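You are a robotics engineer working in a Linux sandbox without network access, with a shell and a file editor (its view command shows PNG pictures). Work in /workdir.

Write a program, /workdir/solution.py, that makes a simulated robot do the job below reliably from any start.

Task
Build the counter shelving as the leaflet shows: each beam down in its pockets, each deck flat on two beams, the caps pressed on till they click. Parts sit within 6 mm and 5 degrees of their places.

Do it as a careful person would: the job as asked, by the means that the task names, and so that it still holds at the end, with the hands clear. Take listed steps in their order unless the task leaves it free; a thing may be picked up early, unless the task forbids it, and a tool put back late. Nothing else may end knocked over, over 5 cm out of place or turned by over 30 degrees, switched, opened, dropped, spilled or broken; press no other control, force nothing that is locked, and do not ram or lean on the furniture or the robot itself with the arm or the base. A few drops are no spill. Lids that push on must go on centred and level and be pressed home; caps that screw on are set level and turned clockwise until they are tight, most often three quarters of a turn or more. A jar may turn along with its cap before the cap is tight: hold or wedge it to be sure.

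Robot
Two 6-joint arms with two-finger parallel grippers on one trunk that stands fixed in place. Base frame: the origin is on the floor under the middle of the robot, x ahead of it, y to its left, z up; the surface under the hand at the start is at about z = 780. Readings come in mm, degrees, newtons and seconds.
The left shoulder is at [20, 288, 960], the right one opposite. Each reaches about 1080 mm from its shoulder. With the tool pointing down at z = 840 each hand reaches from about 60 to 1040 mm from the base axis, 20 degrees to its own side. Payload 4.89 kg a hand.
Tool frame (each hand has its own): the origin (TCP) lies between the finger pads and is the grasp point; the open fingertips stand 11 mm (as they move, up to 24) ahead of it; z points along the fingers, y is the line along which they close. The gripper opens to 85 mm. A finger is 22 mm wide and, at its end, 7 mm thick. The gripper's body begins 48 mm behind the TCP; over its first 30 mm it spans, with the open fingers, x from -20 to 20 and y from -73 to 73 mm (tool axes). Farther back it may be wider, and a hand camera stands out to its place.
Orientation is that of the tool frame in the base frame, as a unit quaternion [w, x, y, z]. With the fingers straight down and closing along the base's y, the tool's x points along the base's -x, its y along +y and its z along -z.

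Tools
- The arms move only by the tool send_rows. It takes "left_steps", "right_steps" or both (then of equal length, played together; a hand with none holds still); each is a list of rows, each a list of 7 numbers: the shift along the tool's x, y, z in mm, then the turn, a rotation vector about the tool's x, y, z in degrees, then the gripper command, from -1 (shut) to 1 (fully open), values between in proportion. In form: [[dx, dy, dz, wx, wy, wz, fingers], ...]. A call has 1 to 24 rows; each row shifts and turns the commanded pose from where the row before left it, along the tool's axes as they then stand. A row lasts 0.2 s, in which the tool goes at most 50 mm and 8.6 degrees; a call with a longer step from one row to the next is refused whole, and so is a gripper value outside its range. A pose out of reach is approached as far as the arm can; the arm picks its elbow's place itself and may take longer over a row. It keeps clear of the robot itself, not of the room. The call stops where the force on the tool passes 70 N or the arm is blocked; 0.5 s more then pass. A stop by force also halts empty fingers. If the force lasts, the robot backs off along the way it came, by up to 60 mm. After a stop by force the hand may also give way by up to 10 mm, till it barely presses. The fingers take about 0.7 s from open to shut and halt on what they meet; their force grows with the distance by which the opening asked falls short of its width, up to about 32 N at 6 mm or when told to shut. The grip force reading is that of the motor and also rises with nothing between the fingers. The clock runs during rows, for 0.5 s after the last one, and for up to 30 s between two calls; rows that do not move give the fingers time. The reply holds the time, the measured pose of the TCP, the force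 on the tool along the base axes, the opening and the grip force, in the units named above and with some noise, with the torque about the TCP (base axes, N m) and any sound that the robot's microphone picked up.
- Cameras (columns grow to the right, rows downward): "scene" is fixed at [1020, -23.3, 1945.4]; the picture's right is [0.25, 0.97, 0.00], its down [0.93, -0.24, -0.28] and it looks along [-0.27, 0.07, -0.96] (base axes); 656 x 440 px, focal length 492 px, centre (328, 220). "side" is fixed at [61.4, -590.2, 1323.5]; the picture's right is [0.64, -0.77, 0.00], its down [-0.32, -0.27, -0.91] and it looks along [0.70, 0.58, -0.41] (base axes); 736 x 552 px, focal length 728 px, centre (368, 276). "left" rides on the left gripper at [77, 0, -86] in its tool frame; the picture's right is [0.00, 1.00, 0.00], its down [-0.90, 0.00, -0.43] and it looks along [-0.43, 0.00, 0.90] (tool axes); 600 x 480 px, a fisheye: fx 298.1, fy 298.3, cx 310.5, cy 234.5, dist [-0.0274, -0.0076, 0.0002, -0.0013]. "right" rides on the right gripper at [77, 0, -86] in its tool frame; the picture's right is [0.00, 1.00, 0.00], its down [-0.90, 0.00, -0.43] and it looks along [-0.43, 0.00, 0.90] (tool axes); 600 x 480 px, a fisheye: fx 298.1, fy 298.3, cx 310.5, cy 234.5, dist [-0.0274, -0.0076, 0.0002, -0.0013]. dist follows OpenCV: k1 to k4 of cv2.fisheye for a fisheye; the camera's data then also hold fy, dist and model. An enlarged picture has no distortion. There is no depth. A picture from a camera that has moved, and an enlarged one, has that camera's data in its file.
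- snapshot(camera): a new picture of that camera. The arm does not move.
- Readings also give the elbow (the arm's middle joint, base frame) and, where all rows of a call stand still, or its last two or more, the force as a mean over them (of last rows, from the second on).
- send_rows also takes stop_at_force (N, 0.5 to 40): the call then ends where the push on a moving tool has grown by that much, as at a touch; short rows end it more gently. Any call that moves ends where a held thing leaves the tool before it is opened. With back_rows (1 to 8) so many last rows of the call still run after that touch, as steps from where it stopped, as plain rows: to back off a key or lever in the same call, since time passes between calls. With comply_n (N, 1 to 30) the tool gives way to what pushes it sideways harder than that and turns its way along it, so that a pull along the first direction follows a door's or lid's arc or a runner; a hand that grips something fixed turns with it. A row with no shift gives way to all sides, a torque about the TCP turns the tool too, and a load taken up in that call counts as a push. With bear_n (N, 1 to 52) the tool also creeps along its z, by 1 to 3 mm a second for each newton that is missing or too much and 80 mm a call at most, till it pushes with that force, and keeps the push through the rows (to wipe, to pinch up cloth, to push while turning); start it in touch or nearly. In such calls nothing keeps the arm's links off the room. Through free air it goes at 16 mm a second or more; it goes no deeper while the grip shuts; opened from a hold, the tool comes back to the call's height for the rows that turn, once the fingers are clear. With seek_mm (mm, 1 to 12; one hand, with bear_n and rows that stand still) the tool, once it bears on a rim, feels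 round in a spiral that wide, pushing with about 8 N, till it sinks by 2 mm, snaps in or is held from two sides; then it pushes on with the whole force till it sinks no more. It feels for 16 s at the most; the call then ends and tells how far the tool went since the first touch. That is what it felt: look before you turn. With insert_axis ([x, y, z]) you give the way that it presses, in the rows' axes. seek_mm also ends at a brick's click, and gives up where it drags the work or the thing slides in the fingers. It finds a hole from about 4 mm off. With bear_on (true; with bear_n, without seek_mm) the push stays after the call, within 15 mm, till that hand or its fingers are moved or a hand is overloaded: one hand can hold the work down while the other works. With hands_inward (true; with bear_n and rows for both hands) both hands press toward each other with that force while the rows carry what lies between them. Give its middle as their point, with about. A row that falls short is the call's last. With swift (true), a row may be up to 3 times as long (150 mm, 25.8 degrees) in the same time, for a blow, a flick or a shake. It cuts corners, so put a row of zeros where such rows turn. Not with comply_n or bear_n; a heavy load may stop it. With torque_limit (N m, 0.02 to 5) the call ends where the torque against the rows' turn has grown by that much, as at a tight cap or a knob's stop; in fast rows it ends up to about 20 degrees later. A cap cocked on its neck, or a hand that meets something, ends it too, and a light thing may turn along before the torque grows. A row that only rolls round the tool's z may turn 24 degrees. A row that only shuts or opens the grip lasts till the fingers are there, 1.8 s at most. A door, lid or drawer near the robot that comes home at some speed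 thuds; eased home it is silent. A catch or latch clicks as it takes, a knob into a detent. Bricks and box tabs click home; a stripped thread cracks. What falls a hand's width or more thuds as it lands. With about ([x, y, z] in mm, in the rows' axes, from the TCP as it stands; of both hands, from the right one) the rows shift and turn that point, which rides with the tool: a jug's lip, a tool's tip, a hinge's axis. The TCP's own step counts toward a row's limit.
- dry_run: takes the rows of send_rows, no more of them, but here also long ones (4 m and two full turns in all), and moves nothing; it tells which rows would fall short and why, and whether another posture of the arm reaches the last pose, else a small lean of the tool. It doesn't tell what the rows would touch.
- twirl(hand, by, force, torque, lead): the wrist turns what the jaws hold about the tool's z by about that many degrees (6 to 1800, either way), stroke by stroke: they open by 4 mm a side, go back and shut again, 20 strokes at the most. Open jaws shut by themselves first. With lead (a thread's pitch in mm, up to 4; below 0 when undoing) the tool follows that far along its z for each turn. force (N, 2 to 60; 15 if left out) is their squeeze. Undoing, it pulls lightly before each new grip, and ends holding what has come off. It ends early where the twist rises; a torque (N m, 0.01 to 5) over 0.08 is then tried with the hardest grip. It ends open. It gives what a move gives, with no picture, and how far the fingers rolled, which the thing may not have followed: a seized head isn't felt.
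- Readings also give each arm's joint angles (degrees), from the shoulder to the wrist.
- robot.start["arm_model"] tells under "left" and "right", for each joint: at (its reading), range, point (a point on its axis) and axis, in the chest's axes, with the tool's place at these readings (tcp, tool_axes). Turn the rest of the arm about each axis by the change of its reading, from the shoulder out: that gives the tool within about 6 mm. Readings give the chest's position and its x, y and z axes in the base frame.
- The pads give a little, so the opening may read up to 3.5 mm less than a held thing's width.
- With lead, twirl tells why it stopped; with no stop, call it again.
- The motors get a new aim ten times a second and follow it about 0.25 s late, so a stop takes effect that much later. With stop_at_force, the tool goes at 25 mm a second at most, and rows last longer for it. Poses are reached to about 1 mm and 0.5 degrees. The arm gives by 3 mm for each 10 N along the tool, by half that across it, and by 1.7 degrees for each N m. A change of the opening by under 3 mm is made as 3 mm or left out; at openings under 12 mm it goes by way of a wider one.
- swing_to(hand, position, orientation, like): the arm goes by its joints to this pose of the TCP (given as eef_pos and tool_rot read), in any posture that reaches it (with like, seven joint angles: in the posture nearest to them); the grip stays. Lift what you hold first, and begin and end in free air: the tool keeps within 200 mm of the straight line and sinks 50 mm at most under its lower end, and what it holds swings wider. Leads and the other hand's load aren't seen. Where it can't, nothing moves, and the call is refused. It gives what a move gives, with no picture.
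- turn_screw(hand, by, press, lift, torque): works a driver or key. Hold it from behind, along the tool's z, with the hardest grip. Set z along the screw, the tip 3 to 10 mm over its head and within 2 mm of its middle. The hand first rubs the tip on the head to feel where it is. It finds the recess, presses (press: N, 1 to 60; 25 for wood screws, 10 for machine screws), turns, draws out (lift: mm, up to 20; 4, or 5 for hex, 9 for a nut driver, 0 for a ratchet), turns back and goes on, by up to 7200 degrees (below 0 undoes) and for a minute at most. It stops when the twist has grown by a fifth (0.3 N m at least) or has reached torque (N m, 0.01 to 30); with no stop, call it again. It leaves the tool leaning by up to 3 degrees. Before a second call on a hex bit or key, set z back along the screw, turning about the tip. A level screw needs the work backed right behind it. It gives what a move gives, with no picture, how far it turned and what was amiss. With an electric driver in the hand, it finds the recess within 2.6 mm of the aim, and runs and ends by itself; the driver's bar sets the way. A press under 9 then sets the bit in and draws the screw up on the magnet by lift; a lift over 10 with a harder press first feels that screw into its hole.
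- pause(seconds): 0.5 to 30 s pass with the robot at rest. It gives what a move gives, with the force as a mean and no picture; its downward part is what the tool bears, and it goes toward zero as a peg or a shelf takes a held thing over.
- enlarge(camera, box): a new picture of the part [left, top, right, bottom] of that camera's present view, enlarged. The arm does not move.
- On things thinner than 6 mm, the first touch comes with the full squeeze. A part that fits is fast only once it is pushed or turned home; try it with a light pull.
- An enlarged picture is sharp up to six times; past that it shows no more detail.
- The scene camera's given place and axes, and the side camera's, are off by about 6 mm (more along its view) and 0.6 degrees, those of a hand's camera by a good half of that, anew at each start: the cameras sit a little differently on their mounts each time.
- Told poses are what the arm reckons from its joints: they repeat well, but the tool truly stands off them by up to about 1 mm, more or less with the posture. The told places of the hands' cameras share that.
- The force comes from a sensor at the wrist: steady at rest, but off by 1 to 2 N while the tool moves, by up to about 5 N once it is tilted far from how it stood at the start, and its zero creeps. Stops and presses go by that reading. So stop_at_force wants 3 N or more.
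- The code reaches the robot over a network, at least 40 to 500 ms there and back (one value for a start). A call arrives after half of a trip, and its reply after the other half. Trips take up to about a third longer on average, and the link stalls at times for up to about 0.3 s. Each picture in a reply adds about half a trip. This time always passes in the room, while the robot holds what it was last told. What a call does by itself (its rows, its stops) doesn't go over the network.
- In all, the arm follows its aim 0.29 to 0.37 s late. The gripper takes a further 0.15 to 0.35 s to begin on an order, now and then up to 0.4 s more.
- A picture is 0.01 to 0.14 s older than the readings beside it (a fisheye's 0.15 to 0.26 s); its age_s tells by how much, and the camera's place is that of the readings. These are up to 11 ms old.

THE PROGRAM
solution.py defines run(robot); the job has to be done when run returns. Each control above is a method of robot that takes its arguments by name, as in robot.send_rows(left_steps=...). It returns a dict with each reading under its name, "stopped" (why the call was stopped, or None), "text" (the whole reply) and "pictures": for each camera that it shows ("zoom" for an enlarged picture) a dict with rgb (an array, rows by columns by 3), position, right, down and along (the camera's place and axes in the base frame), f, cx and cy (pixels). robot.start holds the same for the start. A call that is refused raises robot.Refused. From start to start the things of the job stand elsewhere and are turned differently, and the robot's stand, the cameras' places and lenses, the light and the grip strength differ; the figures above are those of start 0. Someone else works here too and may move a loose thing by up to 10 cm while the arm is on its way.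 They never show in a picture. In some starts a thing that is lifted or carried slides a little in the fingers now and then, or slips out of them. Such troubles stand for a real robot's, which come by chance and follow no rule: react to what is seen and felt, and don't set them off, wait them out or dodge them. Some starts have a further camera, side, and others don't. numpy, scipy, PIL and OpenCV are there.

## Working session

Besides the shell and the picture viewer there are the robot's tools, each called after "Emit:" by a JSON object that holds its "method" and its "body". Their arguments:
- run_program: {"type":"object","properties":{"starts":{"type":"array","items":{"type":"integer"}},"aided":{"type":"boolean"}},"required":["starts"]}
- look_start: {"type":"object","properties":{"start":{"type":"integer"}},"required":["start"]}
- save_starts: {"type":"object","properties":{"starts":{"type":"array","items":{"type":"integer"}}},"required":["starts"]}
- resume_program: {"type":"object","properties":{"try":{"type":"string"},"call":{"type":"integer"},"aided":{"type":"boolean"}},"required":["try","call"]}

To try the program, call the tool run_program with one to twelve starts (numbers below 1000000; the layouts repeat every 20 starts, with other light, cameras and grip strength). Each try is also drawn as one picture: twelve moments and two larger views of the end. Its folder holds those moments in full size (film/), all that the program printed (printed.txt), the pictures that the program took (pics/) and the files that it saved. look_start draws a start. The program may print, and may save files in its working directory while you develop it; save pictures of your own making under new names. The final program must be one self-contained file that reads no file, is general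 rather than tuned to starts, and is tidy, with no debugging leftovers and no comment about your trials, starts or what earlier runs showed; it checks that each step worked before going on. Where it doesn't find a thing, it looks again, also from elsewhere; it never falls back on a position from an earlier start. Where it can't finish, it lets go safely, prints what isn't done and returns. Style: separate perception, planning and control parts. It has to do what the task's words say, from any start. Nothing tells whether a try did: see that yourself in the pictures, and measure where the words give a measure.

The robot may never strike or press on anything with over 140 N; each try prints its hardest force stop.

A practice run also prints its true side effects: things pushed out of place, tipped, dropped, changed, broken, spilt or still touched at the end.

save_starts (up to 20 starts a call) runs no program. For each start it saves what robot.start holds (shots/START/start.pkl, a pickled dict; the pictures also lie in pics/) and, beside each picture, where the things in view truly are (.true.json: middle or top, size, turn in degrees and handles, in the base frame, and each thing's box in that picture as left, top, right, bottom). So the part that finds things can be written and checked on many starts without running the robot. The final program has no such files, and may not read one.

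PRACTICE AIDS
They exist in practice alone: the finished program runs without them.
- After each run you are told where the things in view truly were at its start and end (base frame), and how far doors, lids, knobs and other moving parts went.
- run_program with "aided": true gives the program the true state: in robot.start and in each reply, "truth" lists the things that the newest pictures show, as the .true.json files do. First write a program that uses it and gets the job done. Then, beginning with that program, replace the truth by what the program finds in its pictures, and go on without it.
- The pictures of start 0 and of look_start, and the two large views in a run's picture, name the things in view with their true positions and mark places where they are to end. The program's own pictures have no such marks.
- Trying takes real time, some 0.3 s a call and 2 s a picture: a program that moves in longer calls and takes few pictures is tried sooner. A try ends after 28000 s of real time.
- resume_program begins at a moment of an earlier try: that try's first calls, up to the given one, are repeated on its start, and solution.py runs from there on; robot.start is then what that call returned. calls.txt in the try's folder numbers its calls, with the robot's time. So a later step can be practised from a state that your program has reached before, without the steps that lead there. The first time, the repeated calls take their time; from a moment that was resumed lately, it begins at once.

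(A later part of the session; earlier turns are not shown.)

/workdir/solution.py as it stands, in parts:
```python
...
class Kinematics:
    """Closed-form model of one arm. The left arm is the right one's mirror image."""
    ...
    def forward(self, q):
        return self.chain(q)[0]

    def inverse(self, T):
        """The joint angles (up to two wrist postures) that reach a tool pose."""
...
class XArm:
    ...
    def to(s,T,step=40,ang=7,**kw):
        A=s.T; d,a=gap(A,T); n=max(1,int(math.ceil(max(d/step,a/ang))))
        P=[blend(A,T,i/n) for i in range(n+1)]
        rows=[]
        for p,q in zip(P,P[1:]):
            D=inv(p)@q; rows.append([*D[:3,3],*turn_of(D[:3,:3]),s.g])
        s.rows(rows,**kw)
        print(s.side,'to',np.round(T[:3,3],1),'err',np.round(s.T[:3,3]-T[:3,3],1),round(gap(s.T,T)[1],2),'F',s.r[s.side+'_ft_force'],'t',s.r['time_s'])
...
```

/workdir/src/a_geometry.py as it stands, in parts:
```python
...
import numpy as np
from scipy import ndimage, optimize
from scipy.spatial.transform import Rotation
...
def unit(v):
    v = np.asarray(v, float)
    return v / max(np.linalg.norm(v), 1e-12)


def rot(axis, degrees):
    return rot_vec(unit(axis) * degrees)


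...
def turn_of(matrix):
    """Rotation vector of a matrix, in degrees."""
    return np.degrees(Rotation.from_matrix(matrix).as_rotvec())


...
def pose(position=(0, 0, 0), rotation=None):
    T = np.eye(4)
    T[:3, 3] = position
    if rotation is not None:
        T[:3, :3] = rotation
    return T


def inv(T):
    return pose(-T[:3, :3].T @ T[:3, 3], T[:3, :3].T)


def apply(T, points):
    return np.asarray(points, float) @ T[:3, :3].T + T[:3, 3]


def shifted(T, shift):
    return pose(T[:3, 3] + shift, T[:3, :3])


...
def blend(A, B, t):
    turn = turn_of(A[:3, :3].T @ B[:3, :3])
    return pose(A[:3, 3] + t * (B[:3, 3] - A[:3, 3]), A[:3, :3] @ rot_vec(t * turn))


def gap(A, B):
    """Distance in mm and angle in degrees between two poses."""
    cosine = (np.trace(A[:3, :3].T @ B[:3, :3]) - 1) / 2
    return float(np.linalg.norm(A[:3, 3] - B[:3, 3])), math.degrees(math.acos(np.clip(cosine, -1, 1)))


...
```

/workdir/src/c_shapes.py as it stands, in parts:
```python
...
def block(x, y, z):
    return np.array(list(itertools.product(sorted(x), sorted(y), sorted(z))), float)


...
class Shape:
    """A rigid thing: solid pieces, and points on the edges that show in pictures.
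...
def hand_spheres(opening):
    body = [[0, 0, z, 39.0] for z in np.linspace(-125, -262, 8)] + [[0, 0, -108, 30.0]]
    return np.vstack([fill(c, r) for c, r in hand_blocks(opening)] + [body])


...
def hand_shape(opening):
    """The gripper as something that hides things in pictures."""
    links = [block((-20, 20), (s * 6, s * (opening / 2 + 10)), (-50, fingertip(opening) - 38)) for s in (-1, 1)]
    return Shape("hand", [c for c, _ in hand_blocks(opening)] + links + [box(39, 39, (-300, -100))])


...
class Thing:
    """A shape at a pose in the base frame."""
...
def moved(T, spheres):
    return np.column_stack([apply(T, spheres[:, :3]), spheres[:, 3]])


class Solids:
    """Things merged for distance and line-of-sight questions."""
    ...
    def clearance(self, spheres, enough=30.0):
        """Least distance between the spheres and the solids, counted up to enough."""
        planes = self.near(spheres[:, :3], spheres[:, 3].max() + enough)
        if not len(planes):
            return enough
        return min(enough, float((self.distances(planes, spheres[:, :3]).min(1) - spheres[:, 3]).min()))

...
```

```bash
cd /workdir && cat > src/d_camera.py <<'E'


# ---------------------------------------------------------------- perception: pictures

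class Camera:
    """A camera's lens, and the correction to its told place."""

    def __init__(self, picture):
        self.f = np.array([picture["f"], picture.get("fy", picture["f"])])
        self.centre = np.array([picture["cx"], picture["cy"]])
        self.dist = picture["dist"] if picture.get("model") == "fisheye" else None
        self.size = np.array(picture["rgb"].shape[1::-1])
        self.correction = np.eye(4)

    def pixels(self, points):
        """Where points in the camera's frame fall in its plain picture."""
        if self.dist is None:
            return self.centre + self.f * points[:, :2] / np.maximum(points[:, 2:], 1e-3)
        off = np.maximum(np.linalg.norm(points[:, :2], axis=1), 1e-9)
        angle = np.minimum(np.arctan2(off, points[:, 2]), 1.2)
        bent = angle * (1 + sum(k * angle ** (2 * i + 2) for i, k in enumerate(self.dist)))
        return self.centre + self.f * points[:, :2] * (bent / off)[:, None]

    def crop(self, points, least=100):
        """The box to enlarge so as to show these points."""
        uv = self.pixels(points)
        low, high = np.clip(uv.min(0) - 6, 0, self.size), np.clip(uv.max(0) + 6, 0, self.size)
        half = np.maximum(high - low, least) / 2
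        middle = np.clip((low + high) / 2, half, self.size - half)
        return [int(v) for v in (*(middle - half), *(middle + half))]


def camera_pose(picture):
    axes = np.column_stack([picture["right"], picture["down"], picture["along"]])
    return pose(picture["position"], Rotation.from_matrix(axes).as_matrix())


class View:
    """An enlarged (pinhole) picture, with the parts of the robot that stood in its way."""

    def __init__(self, picture, camera, blockers=(), opening=None):
        self.rgb, self.camera, self.blockers, self.opening = picture["rgb"], camera, list(blockers), opening
        self.f, self.centre = picture["f"], np.array([picture["cx"], picture["cy"]]) - 0.5
        self.told = camera_pose(picture)
        self.size = np.array(self.rgb.shape[1::-1])
        self.layers = {}

    @property
    def T(self):
        return self.told @ self.camera.correction

    @property
    def eye(self):
        return self.T[:3, 3]

    @property
    def tool(self):
        return self.told @ inv(CAMERA_MOUNT)

    def tones(self, blur):
        """Blurred log colours, in which a contrast reads the same in light and in shade."""
        if blur not in self.layers:
            self.layers[blur] = np.log(cv2.GaussianBlur(self.rgb.astype(np.float32), (0, 0), blur) + 10)
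        return self.layers[blur]

    def project(self, points):
        """Pixels and depths of points in the base frame."""
        local = apply(inv(self.T), points)
        depth = np.maximum(local[..., 2], 1e-3)
        return self.centre + self.f * local[..., :2] / depth[..., None], depth

    def contains(self, uv, border=3):
        return np.all((uv >= border) & (uv < self.size - border), axis=-1)

    def local_rays(self, uv):
        rays = np.column_stack([(np.asarray(uv) - self.centre) / self.f, np.ones(len(uv))])
        return rays / np.linalg.norm(rays, axis=1, keepdims=True)

    def rays(self, uv):
        return self.local_rays(uv) @ self.T[:3, :3].T

    def on_level(self, uv, z):
        rays = self.rays(uv)
        return self.eye + rays * ((z - self.eye[2]) / np.minimum(rays[:, 2:], -1e-3))

    def covered(self, things):
        """Mask of the pixels that show these things."""
        mask = np.zeros(self.rgb.shape[:2], np.uint8)
        for thing in things:
            for solid in thing.shape.solids:
                corners = apply(thing.T, solid)
                corners = (corners[:, None] + np.linspace(0, 0.5, 4)[:, None, None, None]
                           * (corners[None] - corners[:, None])).reshape(-1, 3)
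                uv, depth = self.project(corners)
                if (depth > 12).sum() > 3:
                    hull = cv2.convexHull(np.clip(uv[depth > 12], -5000, 5000).round().astype(np.int32))
                    cv2.fillConvexPoly(mask, hull, 1)
        return mask


def sample(image, uv):
    """Image values at sub-pixel places, in an array of any shape."""
    flat = np.asarray(uv, np.float32).reshape(-1, 2)
    padded = np.vstack([flat, np.zeros((-len(flat) % 512, 2), np.float32)]).reshape(-1, 512, 2)
    values = cv2.remap(image, padded, None, cv2.INTER_LINEAR, borderMode=cv2.BORDER_REPLICATE)
    return values.reshape(-1, *image.shape[2:])[:len(flat)].reshape(*uv.shape[:-1], *image.shape[2:])
E
cat > src/g_paths.py <<'E'


# ---------------------------------------------------------------- planning: free space and paths

def strung(a, b, radius, count):
    return np.column_stack([np.linspace(a, b, count), np.full(count, radius)])


def link_spheres(joints):
    """Spheres round the upper arm and forearm, and round the wrist."""
    base, elbow, wrist, flange, n, k = joints
    limbs = [strung(base + 138 * n, elbow + 138 * n, 58, 8), strung(elbow, elbow + 138 * n, 60, 3),
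             strung(elbow + 7 * n, wrist + 7 * n, 44, 9)]
    hub = flange - 100 * k
    return np.vstack(limbs), np.vstack([strung(wrist - 14 * n, hub, 43, 5), strung(hub - 12 * k, flange + 8 * k, 42, 4)])


class Space:
    """The room that one arm has among things and the other arm, with a load in its hand or without."""

    def __init__(self, kinematics, things, other_arm, opening, load=None):
        self.kinematics, self.solids, self.other_arm = kinematics, Solids(things), other_arm
        self.hand = hand_spheres(int(round(opening)))
        self.load = None if load is None else load.spheres()
        self.rng = np.random.default_rng(0)

    def hand_room(self, T, enough=30.0):
        return self.solids.clearance(moved(T, self.hand), enough)

    def load_room(self, T, enough=30.0):
        return enough if self.load is None else self.solids.clearance(moved(T, self.load), enough)

    def arm_room(self, q, enough=30.0):
        """Clearance of the links from things, and of the whole arm from the robot."""
        T, joints = self.kinematics.chain(q)
        limbs, wrist = link_spheres(joints)
        room = min(self.solids.clearance(limbs[8:], enough + 5), self.solids.clearance(wrist, enough + 5)) - 5
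        front = moved(T, self.hand[::3] if self.load is None else np.vstack([self.hand[::3], self.load[::3]]))
        room = min(room, sphere_gap(front, limbs) - 5)
        return min(room, sphere_gap(np.vstack([front, limbs, wrist]), self.other_arm) - 8)

    def room(self, q, enough=30.0):
        T = self.kinematics.forward(q)
        return min(self.hand_room(T, enough), self.load_room(T, enough), self.arm_room(q, enough))

    def posture(self, T):
        """Joint angles for a tool pose, with the wrist on the side that all paths keep to."""
        return next((q for q in self.kinematics.inverse(T) if q[4] > 14), None)

    def line(self, A, B, step=8.0):
        """Postures along a straight move of the tool, or None if the arm can't follow it."""
        distance, angle = gap(A, B)
        postures = []
        for t in np.linspace(0, 1, 2 + int(max(distance, 4 * angle) / step)):
            q = self.posture(blend(A, B, t))
            if q is None or postures and np.abs(q - postures[-1]).max() > 25:
                return None
            postures.append(q)
        return postures

    def free(self, a, b, need):
        """Whether the joints can go straight from a to b; steps as far as the clearance allows."""
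        length = max(sweep(a, b), 1e-6)
        done = 0.0
        while done < length:
            room = self.room(a + (b - a) * done / length, 60.0)
            if room < need:
                return False
            done += max(room - need / 2, 5.0) * 1.3
        return True

    def path(self, start, goal, need=12.0):
        """Postures that lead from start to goal, or None."""
        need = max(min(need, self.room(start) - 1, self.room(goal) - 1), -1.0)
        if self.free(start, goal, need):
            return [start, goal]
        for height in (60, 130, 220):
            points = [start, self.raised(start, height), self.raised(goal, height), goal]
            if all(self.free(a, b, need) for a, b in zip(points, points[1:])):
                return self.shortened(points, need)
        points = self.explore(start, goal, need)
        return points and self.shortened(points, need)

    def raised(self, q, height):
        T = self.kinematics.forward(q)
        inward = unit((self.kinematics.base * self.kinematics.flip - T[:3, 3]) * (1, 1, 0))
        options = (self.posture(shifted(T, height * Z + back * inward)) for back in (0, 40, 100, 180))
        return next((p for p in options if p is not None and p[2] > 20), q)

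    def explore(self, start, goal, need, rounds=700):
        """Grows a tree from each end until they meet."""
        trees = [([start], [-1]), ([goal], [-1])]
        low = np.maximum(np.minimum(start, goal) - (30, 35, 35, 50, 45, 60), self.kinematics.LOW)
        high = np.minimum(np.maximum(start, goal) + (30, 15, 45, 50, 45, 60), self.kinematics.HIGH)
        low[4] = max(low[4], 16)

        def grow(tree, target, reach):
            nodes, parents = tree
            nearest = int(np.argmin(sweep(np.array(nodes), target)))
            q = nodes[nearest] + (target - nodes[nearest]) * min(1, reach / max(sweep(nodes[nearest], target), 1e-6))
            if self.room(q) < need or not self.free(nodes[nearest], q, need):
                return False
            nodes.append(q)
            parents.append(nearest)
            return True

        def branch(tree):
            chain, i = [], len(tree[0]) - 1
            while i >= 0:
                chain.append(tree[0][i])
                i = tree[1][i]
            return chain

        for turn in range(rounds):
            one, other = trees[turn % 2], trees[1 - turn % 2]
            if grow(one, self.rng.uniform(low, high), self.rng.choice((40, 150))) and grow(other, one[0][-1], 1e6):
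                return branch(trees[0])[::-1] + branch(trees[1])[1:]
        return None

    def shortened(self, points, need):
        for _ in range(2):
            points = [p for a, b in zip(points, points[1:]) for p in (a, (a + b) / 2)] + points[-1:]
            kept, i = [points[0]], 0
            while i < len(points) - 1:
                i = next(j for j in range(len(points) - 1, i, -1) if j == i + 1 or self.free(points[i], points[j], need))
                kept.append(points[i])
            points = kept[::-1]
        return points


def sweep(a, b):
    """About how far (mm) the hand and its load move between two postures."""
    d = np.radians(b - a)
    pitch = d[..., 1] + d[..., 2] - d[..., 3]
    return np.sqrt((850 * d[..., 0]) ** 2 + (430 * d[..., 1]) ** 2 + (400 * (d[..., 1] + d[..., 2])) ** 2
                   + (330 * pitch) ** 2 + (300 * d[..., 4]) ** 2 + (160 * d[..., 5]) ** 2)


def sphere_gap(a, b):
    return float((spatial.distance.cdist(a[:, :3], b[:, :3]) - a[:, 3:] - b[:, 3]).min())
E
sed -i 's/from scipy import ndimage, optimize/from scipy import ndimage, optimize, sparse, spatial/' src/a_geometry.py
cat > src/k_arm.py <<'E'


# ---------------------------------------------------------------- control: arms and cameras

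class Trouble(Exception):
    """A step didn't go as planned."""


class Arm:
    """Turns tool poses into rows, and keeps track of the commanded pose and of what the hand holds."""

    def __init__(self, rig, side):
        self.rig, self.side = rig, side
        self.kinematics = Kinematics(side, rig.robot.start)
        self.aim, self.opening, self.load = self.T, MAX_OPENING, None

    def reading(self, name):
        return np.array(self.rig.reply[f"{self.side}_{name}"], float)

    @property
    def T(self):
        w, x, y, z = self.reading("tool_rot")
        return pose(self.reading("eef_pos"), Rotation.from_quat([x, y, z, w]).as_matrix())

    @property
    def q(self):
        return self.reading("joint angles")[[0, 1, 3, 4, 5, 6]]

    @property
    def force(self):
        return self.reading("ft_force")

    @property
    def width(self):
        return float(self.reading("grip_width"))

    @property
    def other(self):
        return self.rig.arms["left" if self.side == "right" else "right"]

    def held(self):
        return Thing(self.load.shape, self.T @ self.load.T)

    def spheres(self):
        parts = [*link_spheres(self.kinematics.chain(self.q)[1]), moved(self.T, hand_spheres(round(self.width)))]
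        return np.vstack(parts + ([self.held().spheres()[::2]] if self.load else []))

    def send(self, poses, **options):
        """Goes through the poses, a row each. Returns why it was stopped, or None."""
        fingers = 2 * self.opening / MAX_OPENING - 1
        for first in range(0, len(poses), 24):
            chunk = [self.aim, *poses[first:first + 24]]
            steps = [inv(a) @ b for a, b in zip(chunk, chunk[1:])]
            rows = [[*np.round(s[:3, 3], 3).tolist(), *np.round(turn_of(s[:3, :3]), 4).tolist(), fingers] for s in steps]
            stopped = self.rig.call("send_rows", **{self.side + "_steps": rows}, **options)["stopped"]
            self.aim = self.T if stopped else chunk[-1]
            if stopped:
                return stopped
        return None

    def follow(self, points, speed=45.0, settle=1):
        """Moves through postures, easing in and out. speed is in mm per row."""
        fine = [self.kinematics.forward(a + (b - a) * t) for a, b in zip(points, points[1:])
                for t in np.linspace(0, 1, 2 + int(sweep(a, b) / 4))[1:]]
        steps = [gap(a, b) for a, b in zip([self.aim] + fine, fine)]
        rows = np.cumsum([max(d / speed, a / min(7.4, speed / 3)) for d, a in steps])
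        marks = np.r_[0.5, np.linspace(0.5, rows[-1] - 0.4, 1 + math.ceil(max(rows[-1] - 0.9, 0)))[1:]]
        poses = [fine[min(i, len(fine) - 1)] for i in np.searchsorted(rows, marks)] + [fine[-1]] * (1 + settle)
        stopped = self.send(poses)
        if stopped:
            raise Trouble(f"the {self.side} arm was stopped: {stopped}")
        if gap(self.T, self.aim)[0] > 3:
            self.aim = self.T

    def straight(self, T, speed=20.0, settle=0, **options):
        """Moves the tool along a line. Returns why it was stopped, or None."""
        distance, angle = gap(self.aim, T)
        count = max(1, math.ceil(max(distance / speed, angle / min(7.0, speed / 2))))
        return self.send([blend(self.aim, T, (i + 1) / count) for i in range(count)] + [T] * settle, **options)

    def rest(self, rows=3):
        self.send([self.aim] * rows)

    def set_opening(self, opening):
        self.opening = float(np.clip(opening, 0, MAX_OPENING))
        self.send([self.aim])


class Rig:
    """The robot's arms and cameras, and its latest readings."""

    def __init__(self, robot):
        self.robot, self.reply = robot, robot.start
        self.arms = {side: Arm(self, side) for side in ("right", "left")}
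        self.cameras = {name: Camera(p) for name, p in robot.start["pictures"].items()}

    def call(self, control, **arguments):
        try:
            self.reply = getattr(self.robot, control)(**arguments)
        except self.robot.Refused as refusal:
            raise Trouble(f"{control} was refused: {refusal}") from refusal
        return self.reply

    def picture(self, name, crop):
        zoom = self.robot.enlarge(camera=name, box=crop)["pictures"]["zoom"]
        hands = [Thing(hand_shape(round(arm.width)), arm.T) for arm in self.arms.values()]
        return View(zoom, self.cameras[name], hands, self.arms[name].width if name in self.arms else None)

    def picture_of(self, arm, points, least=100):
        camera = self.cameras[arm.side]
        return self.picture(arm.side, camera.crop(apply(inv(arm.T @ CAMERA_MOUNT @ camera.correction), points), least))
E
cat > tmp/build.sh <<'E'
#!/bin/bash
# usage: build.sh extra.py ...   (concatenates src + extras into solution.py)
cd /workdir; cat src/*.py "$@" > solution.py; python3 -m py_compile solution.py
E
chmod +x tmp/build.sh
cat > tmp/e4.py <<'E'

import pickle
def aim_camera(eye,target,roll):
    z=unit(np.asarray(target,float)-eye)
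    y=unit(np.cross(z,rot(Z,roll)@Y)); x=np.cross(y,z)
    return pose(eye,np.column_stack([x,y,z])@rot(X,-11))@inv(CAMERA_MOUNT)
SURVEY=[((590,150,1200),(740,100),0),((620,400,1200),(780,380),10),((690,660,1180),(830,450),55),((700,300,1210),(960,240),0),((770,520,1170),(960,170),65),((640,90,1200),(800,340),-45)]
def run(robot):
    rig=Rig(robot); out=[]
    room=[Thing(Shape('room',[block((560,1500),(-1200,1200),(0,1045)),block((-200,150),(-600,600),(0,830))]),np.eye(4))]
    for side,s in (('right',-1),('left',1)):
        arm=rig.arms[side]
        for a in (arm.other,):
            sp=Space(a.kinematics,room,arm.spheres(),85)
            a.follow(sp.path(a.q,sp.posture(pose((400,-s*450,1150),np.diag([-1.,1,-1])))))
        sp=Space(arm.kinematics,room,arm.other.spheres(),85)
        for eye,tg,roll in SURVEY:
            T=aim_camera(np.array([eye[0],50+s*eye[1],eye[2]]),(tg[0],50+s*tg[1],790),-s*roll)
            for back in (0,30,60,100):
                q=sp.posture(shifted(T,back*unit([-1,s*0.3,0])))
                if q is not None and q[2]>20: break
            p=q is not None and sp.path(arm.q,q)
            if not p: print('no path',side,eye); continue
            arm.follow(p,settle=2)
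            v=rig.picture(side,[130,5,490,355])
            out.append((side,v.opening,[b.T for b in v.blockers]))
            print(side[0],back,round(sp.room(q)),round(rig.reply['time_s']),end=' | ')
    pickle.dump(out,open('survey.pkl','wb'))
E
tmp/build.sh tmp/e4.py; python3 - <<'E'
import pickle,time
exec(open('/workdir/solution.py').read())
st=pickle.load(open('/workdir/shots/0/start.pkl','rb'))
room=[Thing(Shape('room',[block((560,1500),(-1200,1200),(0,1045)),block((-200,150),(-600,600),(0,830))]),np.eye(4))]
for side,s in (('right',-1),('left',1)):
    k=Kinematics(side,st); sp=Space(k,room,np.array([[0,0,0,1.]]),85)
    for eye,tg,roll in SURVEY:
        T=aim_camera(np.array([eye[0],50+s*eye[1],eye[2]]),(tg[0],50+s*tg[1],790),-s*roll)
        for back in (0,30,60,100):
            q=sp.posture(shifted(T,back*unit([-1,s*0.3,0])))
            if q is not None and q[2]>20: break
        t=time.time(); r=q is not None and sp.room(q)
        print(side,back,np.round(T[:3,3]),np.round(T[:3,2],2),q if q is None else np.round(q),r,time.time()-t)
E
```

```text
right 0 [ 675.  -88. 1123.] [ 0.1   0.11 -0.99] [16. 22. 68. 98. 85. 14.] 30.0 0.0007507801055908203
right 0 [ 706. -337. 1124.] [ 0.12  0.   -0.99] [ -5.  16.  77.  99.  89. -14.] 30.0 0.00043892860412597656
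right 0 [ 746. -527. 1123.] [ 0.17  0.27 -0.95] [-26.  22.  68.  93.  72. -81.] 30.0 0.0004019737243652344
right 0 [ 799. -238. 1151.] [ 0.29  0.12 -0.95] [  2.  26.  63. 106.  84.  -0.] 30.0 0.0003535747528076172
right 0 [ 821. -372. 1138.] [ 0.26  0.46 -0.85] [-16.  28.  64.  99.  59. -78.] 30.0 0.0004258155822753906
right 0 [ 703. -121. 1148.] [ 0.16 -0.33 -0.93] [ 21.  30.  54.  86. 112.  69.] 30.0 0.0003609657287597656
left 0 [ 675.  188. 1123.] [ 0.1  -0.11 -0.99] [ 7. 16. 76. 99. 84.  5.] 30.0 0.00044155120849609375
left 0 [ 706.  437. 1124.] [ 0.12 -0.   -0.99] [-14.  15.  77.  99.  88. -24.] 30.0 0.0004138946533203125
left 0 [ 746.  627. 1123.] [ 0.17 -0.27 -0.95] [-34.  27.  60.  87.  72. -89.] 30.0 0.0004074573516845703
left 0 [ 799.  338. 1151.] [ 0.29 -0.12 -0.95] [ -7.  23.  66. 106.  81.  -8.] 30.0 0.00037384033203125
left 0 [ 821.  472. 1138.] [ 0.26 -0.46 -0.85] [-24.  30.  59.  92.  58. -87.] 30.0 0.00042510032653808594
left 0 [ 703.  221. 1148.] [ 0.16  0.33 -0.93] [ 13.  22.  66.  94. 111.  60.] 30.0 0.0004730224609375
```

```bash
cd /workdir && ls -la . src tmp runs 2>/dev/null | head -120 && wc -l src/*.py
```

```text
.:
total 76
drwxr-xr-x  9 agent agent  4096 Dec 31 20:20 .
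drwxr-xr-x 22 root  root   4096 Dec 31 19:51 ..
drwxr-xr-x  2 agent agent  4096 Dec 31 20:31 __pycache__
drwxr-xr-x  2 agent agent  4096 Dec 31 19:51 pics
drwxr-xr-x  8 agent agent  4096 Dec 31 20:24 runs
drwxr-xr-x 28 agent agent  4096 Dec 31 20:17 shots
-rw-r--r--  1 agent agent 34619 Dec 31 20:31 solution.py
drwxr-xr-x  2 agent agent  4096 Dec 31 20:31 src
drwxr-xr-x  3 agent agent  4096 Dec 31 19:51 start0
drwxr-xr-x  2 agent agent  4096 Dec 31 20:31 tmp

runs:
total 32
drwxr-xr-x 8 agent agent 4096 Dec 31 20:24 .
drwxr-xr-x 9 agent agent 4096 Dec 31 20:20 ..
drwxr-xr-x 4 agent agent 4096 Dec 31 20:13 002_start0
drwxr-xr-x 3 agent agent 4096 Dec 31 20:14 003_start7
drwxr-xr-x 4 agent agent 4096 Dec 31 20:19 005_start0
drwxr-xr-x 4 agent agent 4096 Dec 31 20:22 006_start0
drwxr-xr-x 4 agent agent 4096 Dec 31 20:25 007_start0
drwxr-xr-x 4 agent agent 4096 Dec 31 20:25 007_start19

src:
total 52
drwxr-xr-x 2 agent agent  4096 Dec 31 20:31 .
drwxr-xr-x 9 agent agent  4096 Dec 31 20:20 ..
-rw-r--r-- 1 agent agent  1725 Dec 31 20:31 a_geometry.py
-rw-r--r-- 1 agent agent  3347 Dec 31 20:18 b_kinematics.py
-rw-r--r-- 1 agent agent 12227 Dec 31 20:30 c_shapes.py
-rw-r--r-- 1 agent agent  4602 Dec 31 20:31 d_camera.py
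-rw-r--r-- 1 agent agent  6464 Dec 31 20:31 g_paths.py
-rw-r--r-- 1 agent agent  4697 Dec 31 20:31 k_arm.py

tmp:
total 13120
drwxr-xr-x 2 agent agent    4096 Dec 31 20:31 .
drwxr-xr-x 9 agent agent    4096 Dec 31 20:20 ..
-rw-r--r-- 1 agent agent    1716 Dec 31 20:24 ba0.py
-rw-r--r-- 1 agent agent    3154 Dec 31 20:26 ba1.py
-rwxr-xr-x 1 agent agent     170 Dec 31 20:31 build.sh
-rw-r--r-- 1 agent agent    1401 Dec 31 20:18 e1.py
-rw-r--r-- 1 agent agent    1037 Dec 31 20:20 e2.py
-rw-r--r-- 1 agent agent     809 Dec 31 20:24 e3.py
-rw-r--r-- 1 agent agent    1557 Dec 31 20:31 e4.py
-rw-r--r-- 1 agent agent    2059 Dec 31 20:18 exp_base.py
-rw-r--r-- 1 agent agent    1243 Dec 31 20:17 kin0.py
-rw-r--r-- 1 agent agent 1359683 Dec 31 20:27 m1.png
-rw-r--r-- 1 agent agent 1547990 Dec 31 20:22 m2.png
-rw-r--r-- 1 agent agent 4574570 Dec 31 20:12 m3.png
-rw-r--r-- 1 agent agent 2863533 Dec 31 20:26 m_007_start0.png
-rw-r--r-- 1 agent agent 3008709 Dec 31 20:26 m_007_start19.png
-rw-r--r-- 1 agent agent     916 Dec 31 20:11 mont.py
-rw-r--r-- 1 agent agent     599 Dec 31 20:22 t1.py
-rw-r--r-- 1 agent agent    1351 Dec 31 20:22 v1.py
-rw-r--r-- 1 agent agent     895 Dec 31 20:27 v2.py
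-rw-r--r-- 1 agent agent     996 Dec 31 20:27 v3.py
-rw-r--r-- 1 agent agent    1661 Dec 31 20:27 v4.py
-rwxr-xr-x 1 agent agent     135 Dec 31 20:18 x.sh
   74 src/a_geometry.py
   66 src/b_kinematics.py
  269 src/c_shapes.py
  106 src/d_camera.py
  140 src/g_paths.py
  111 src/k_arm.py
  766 total
```

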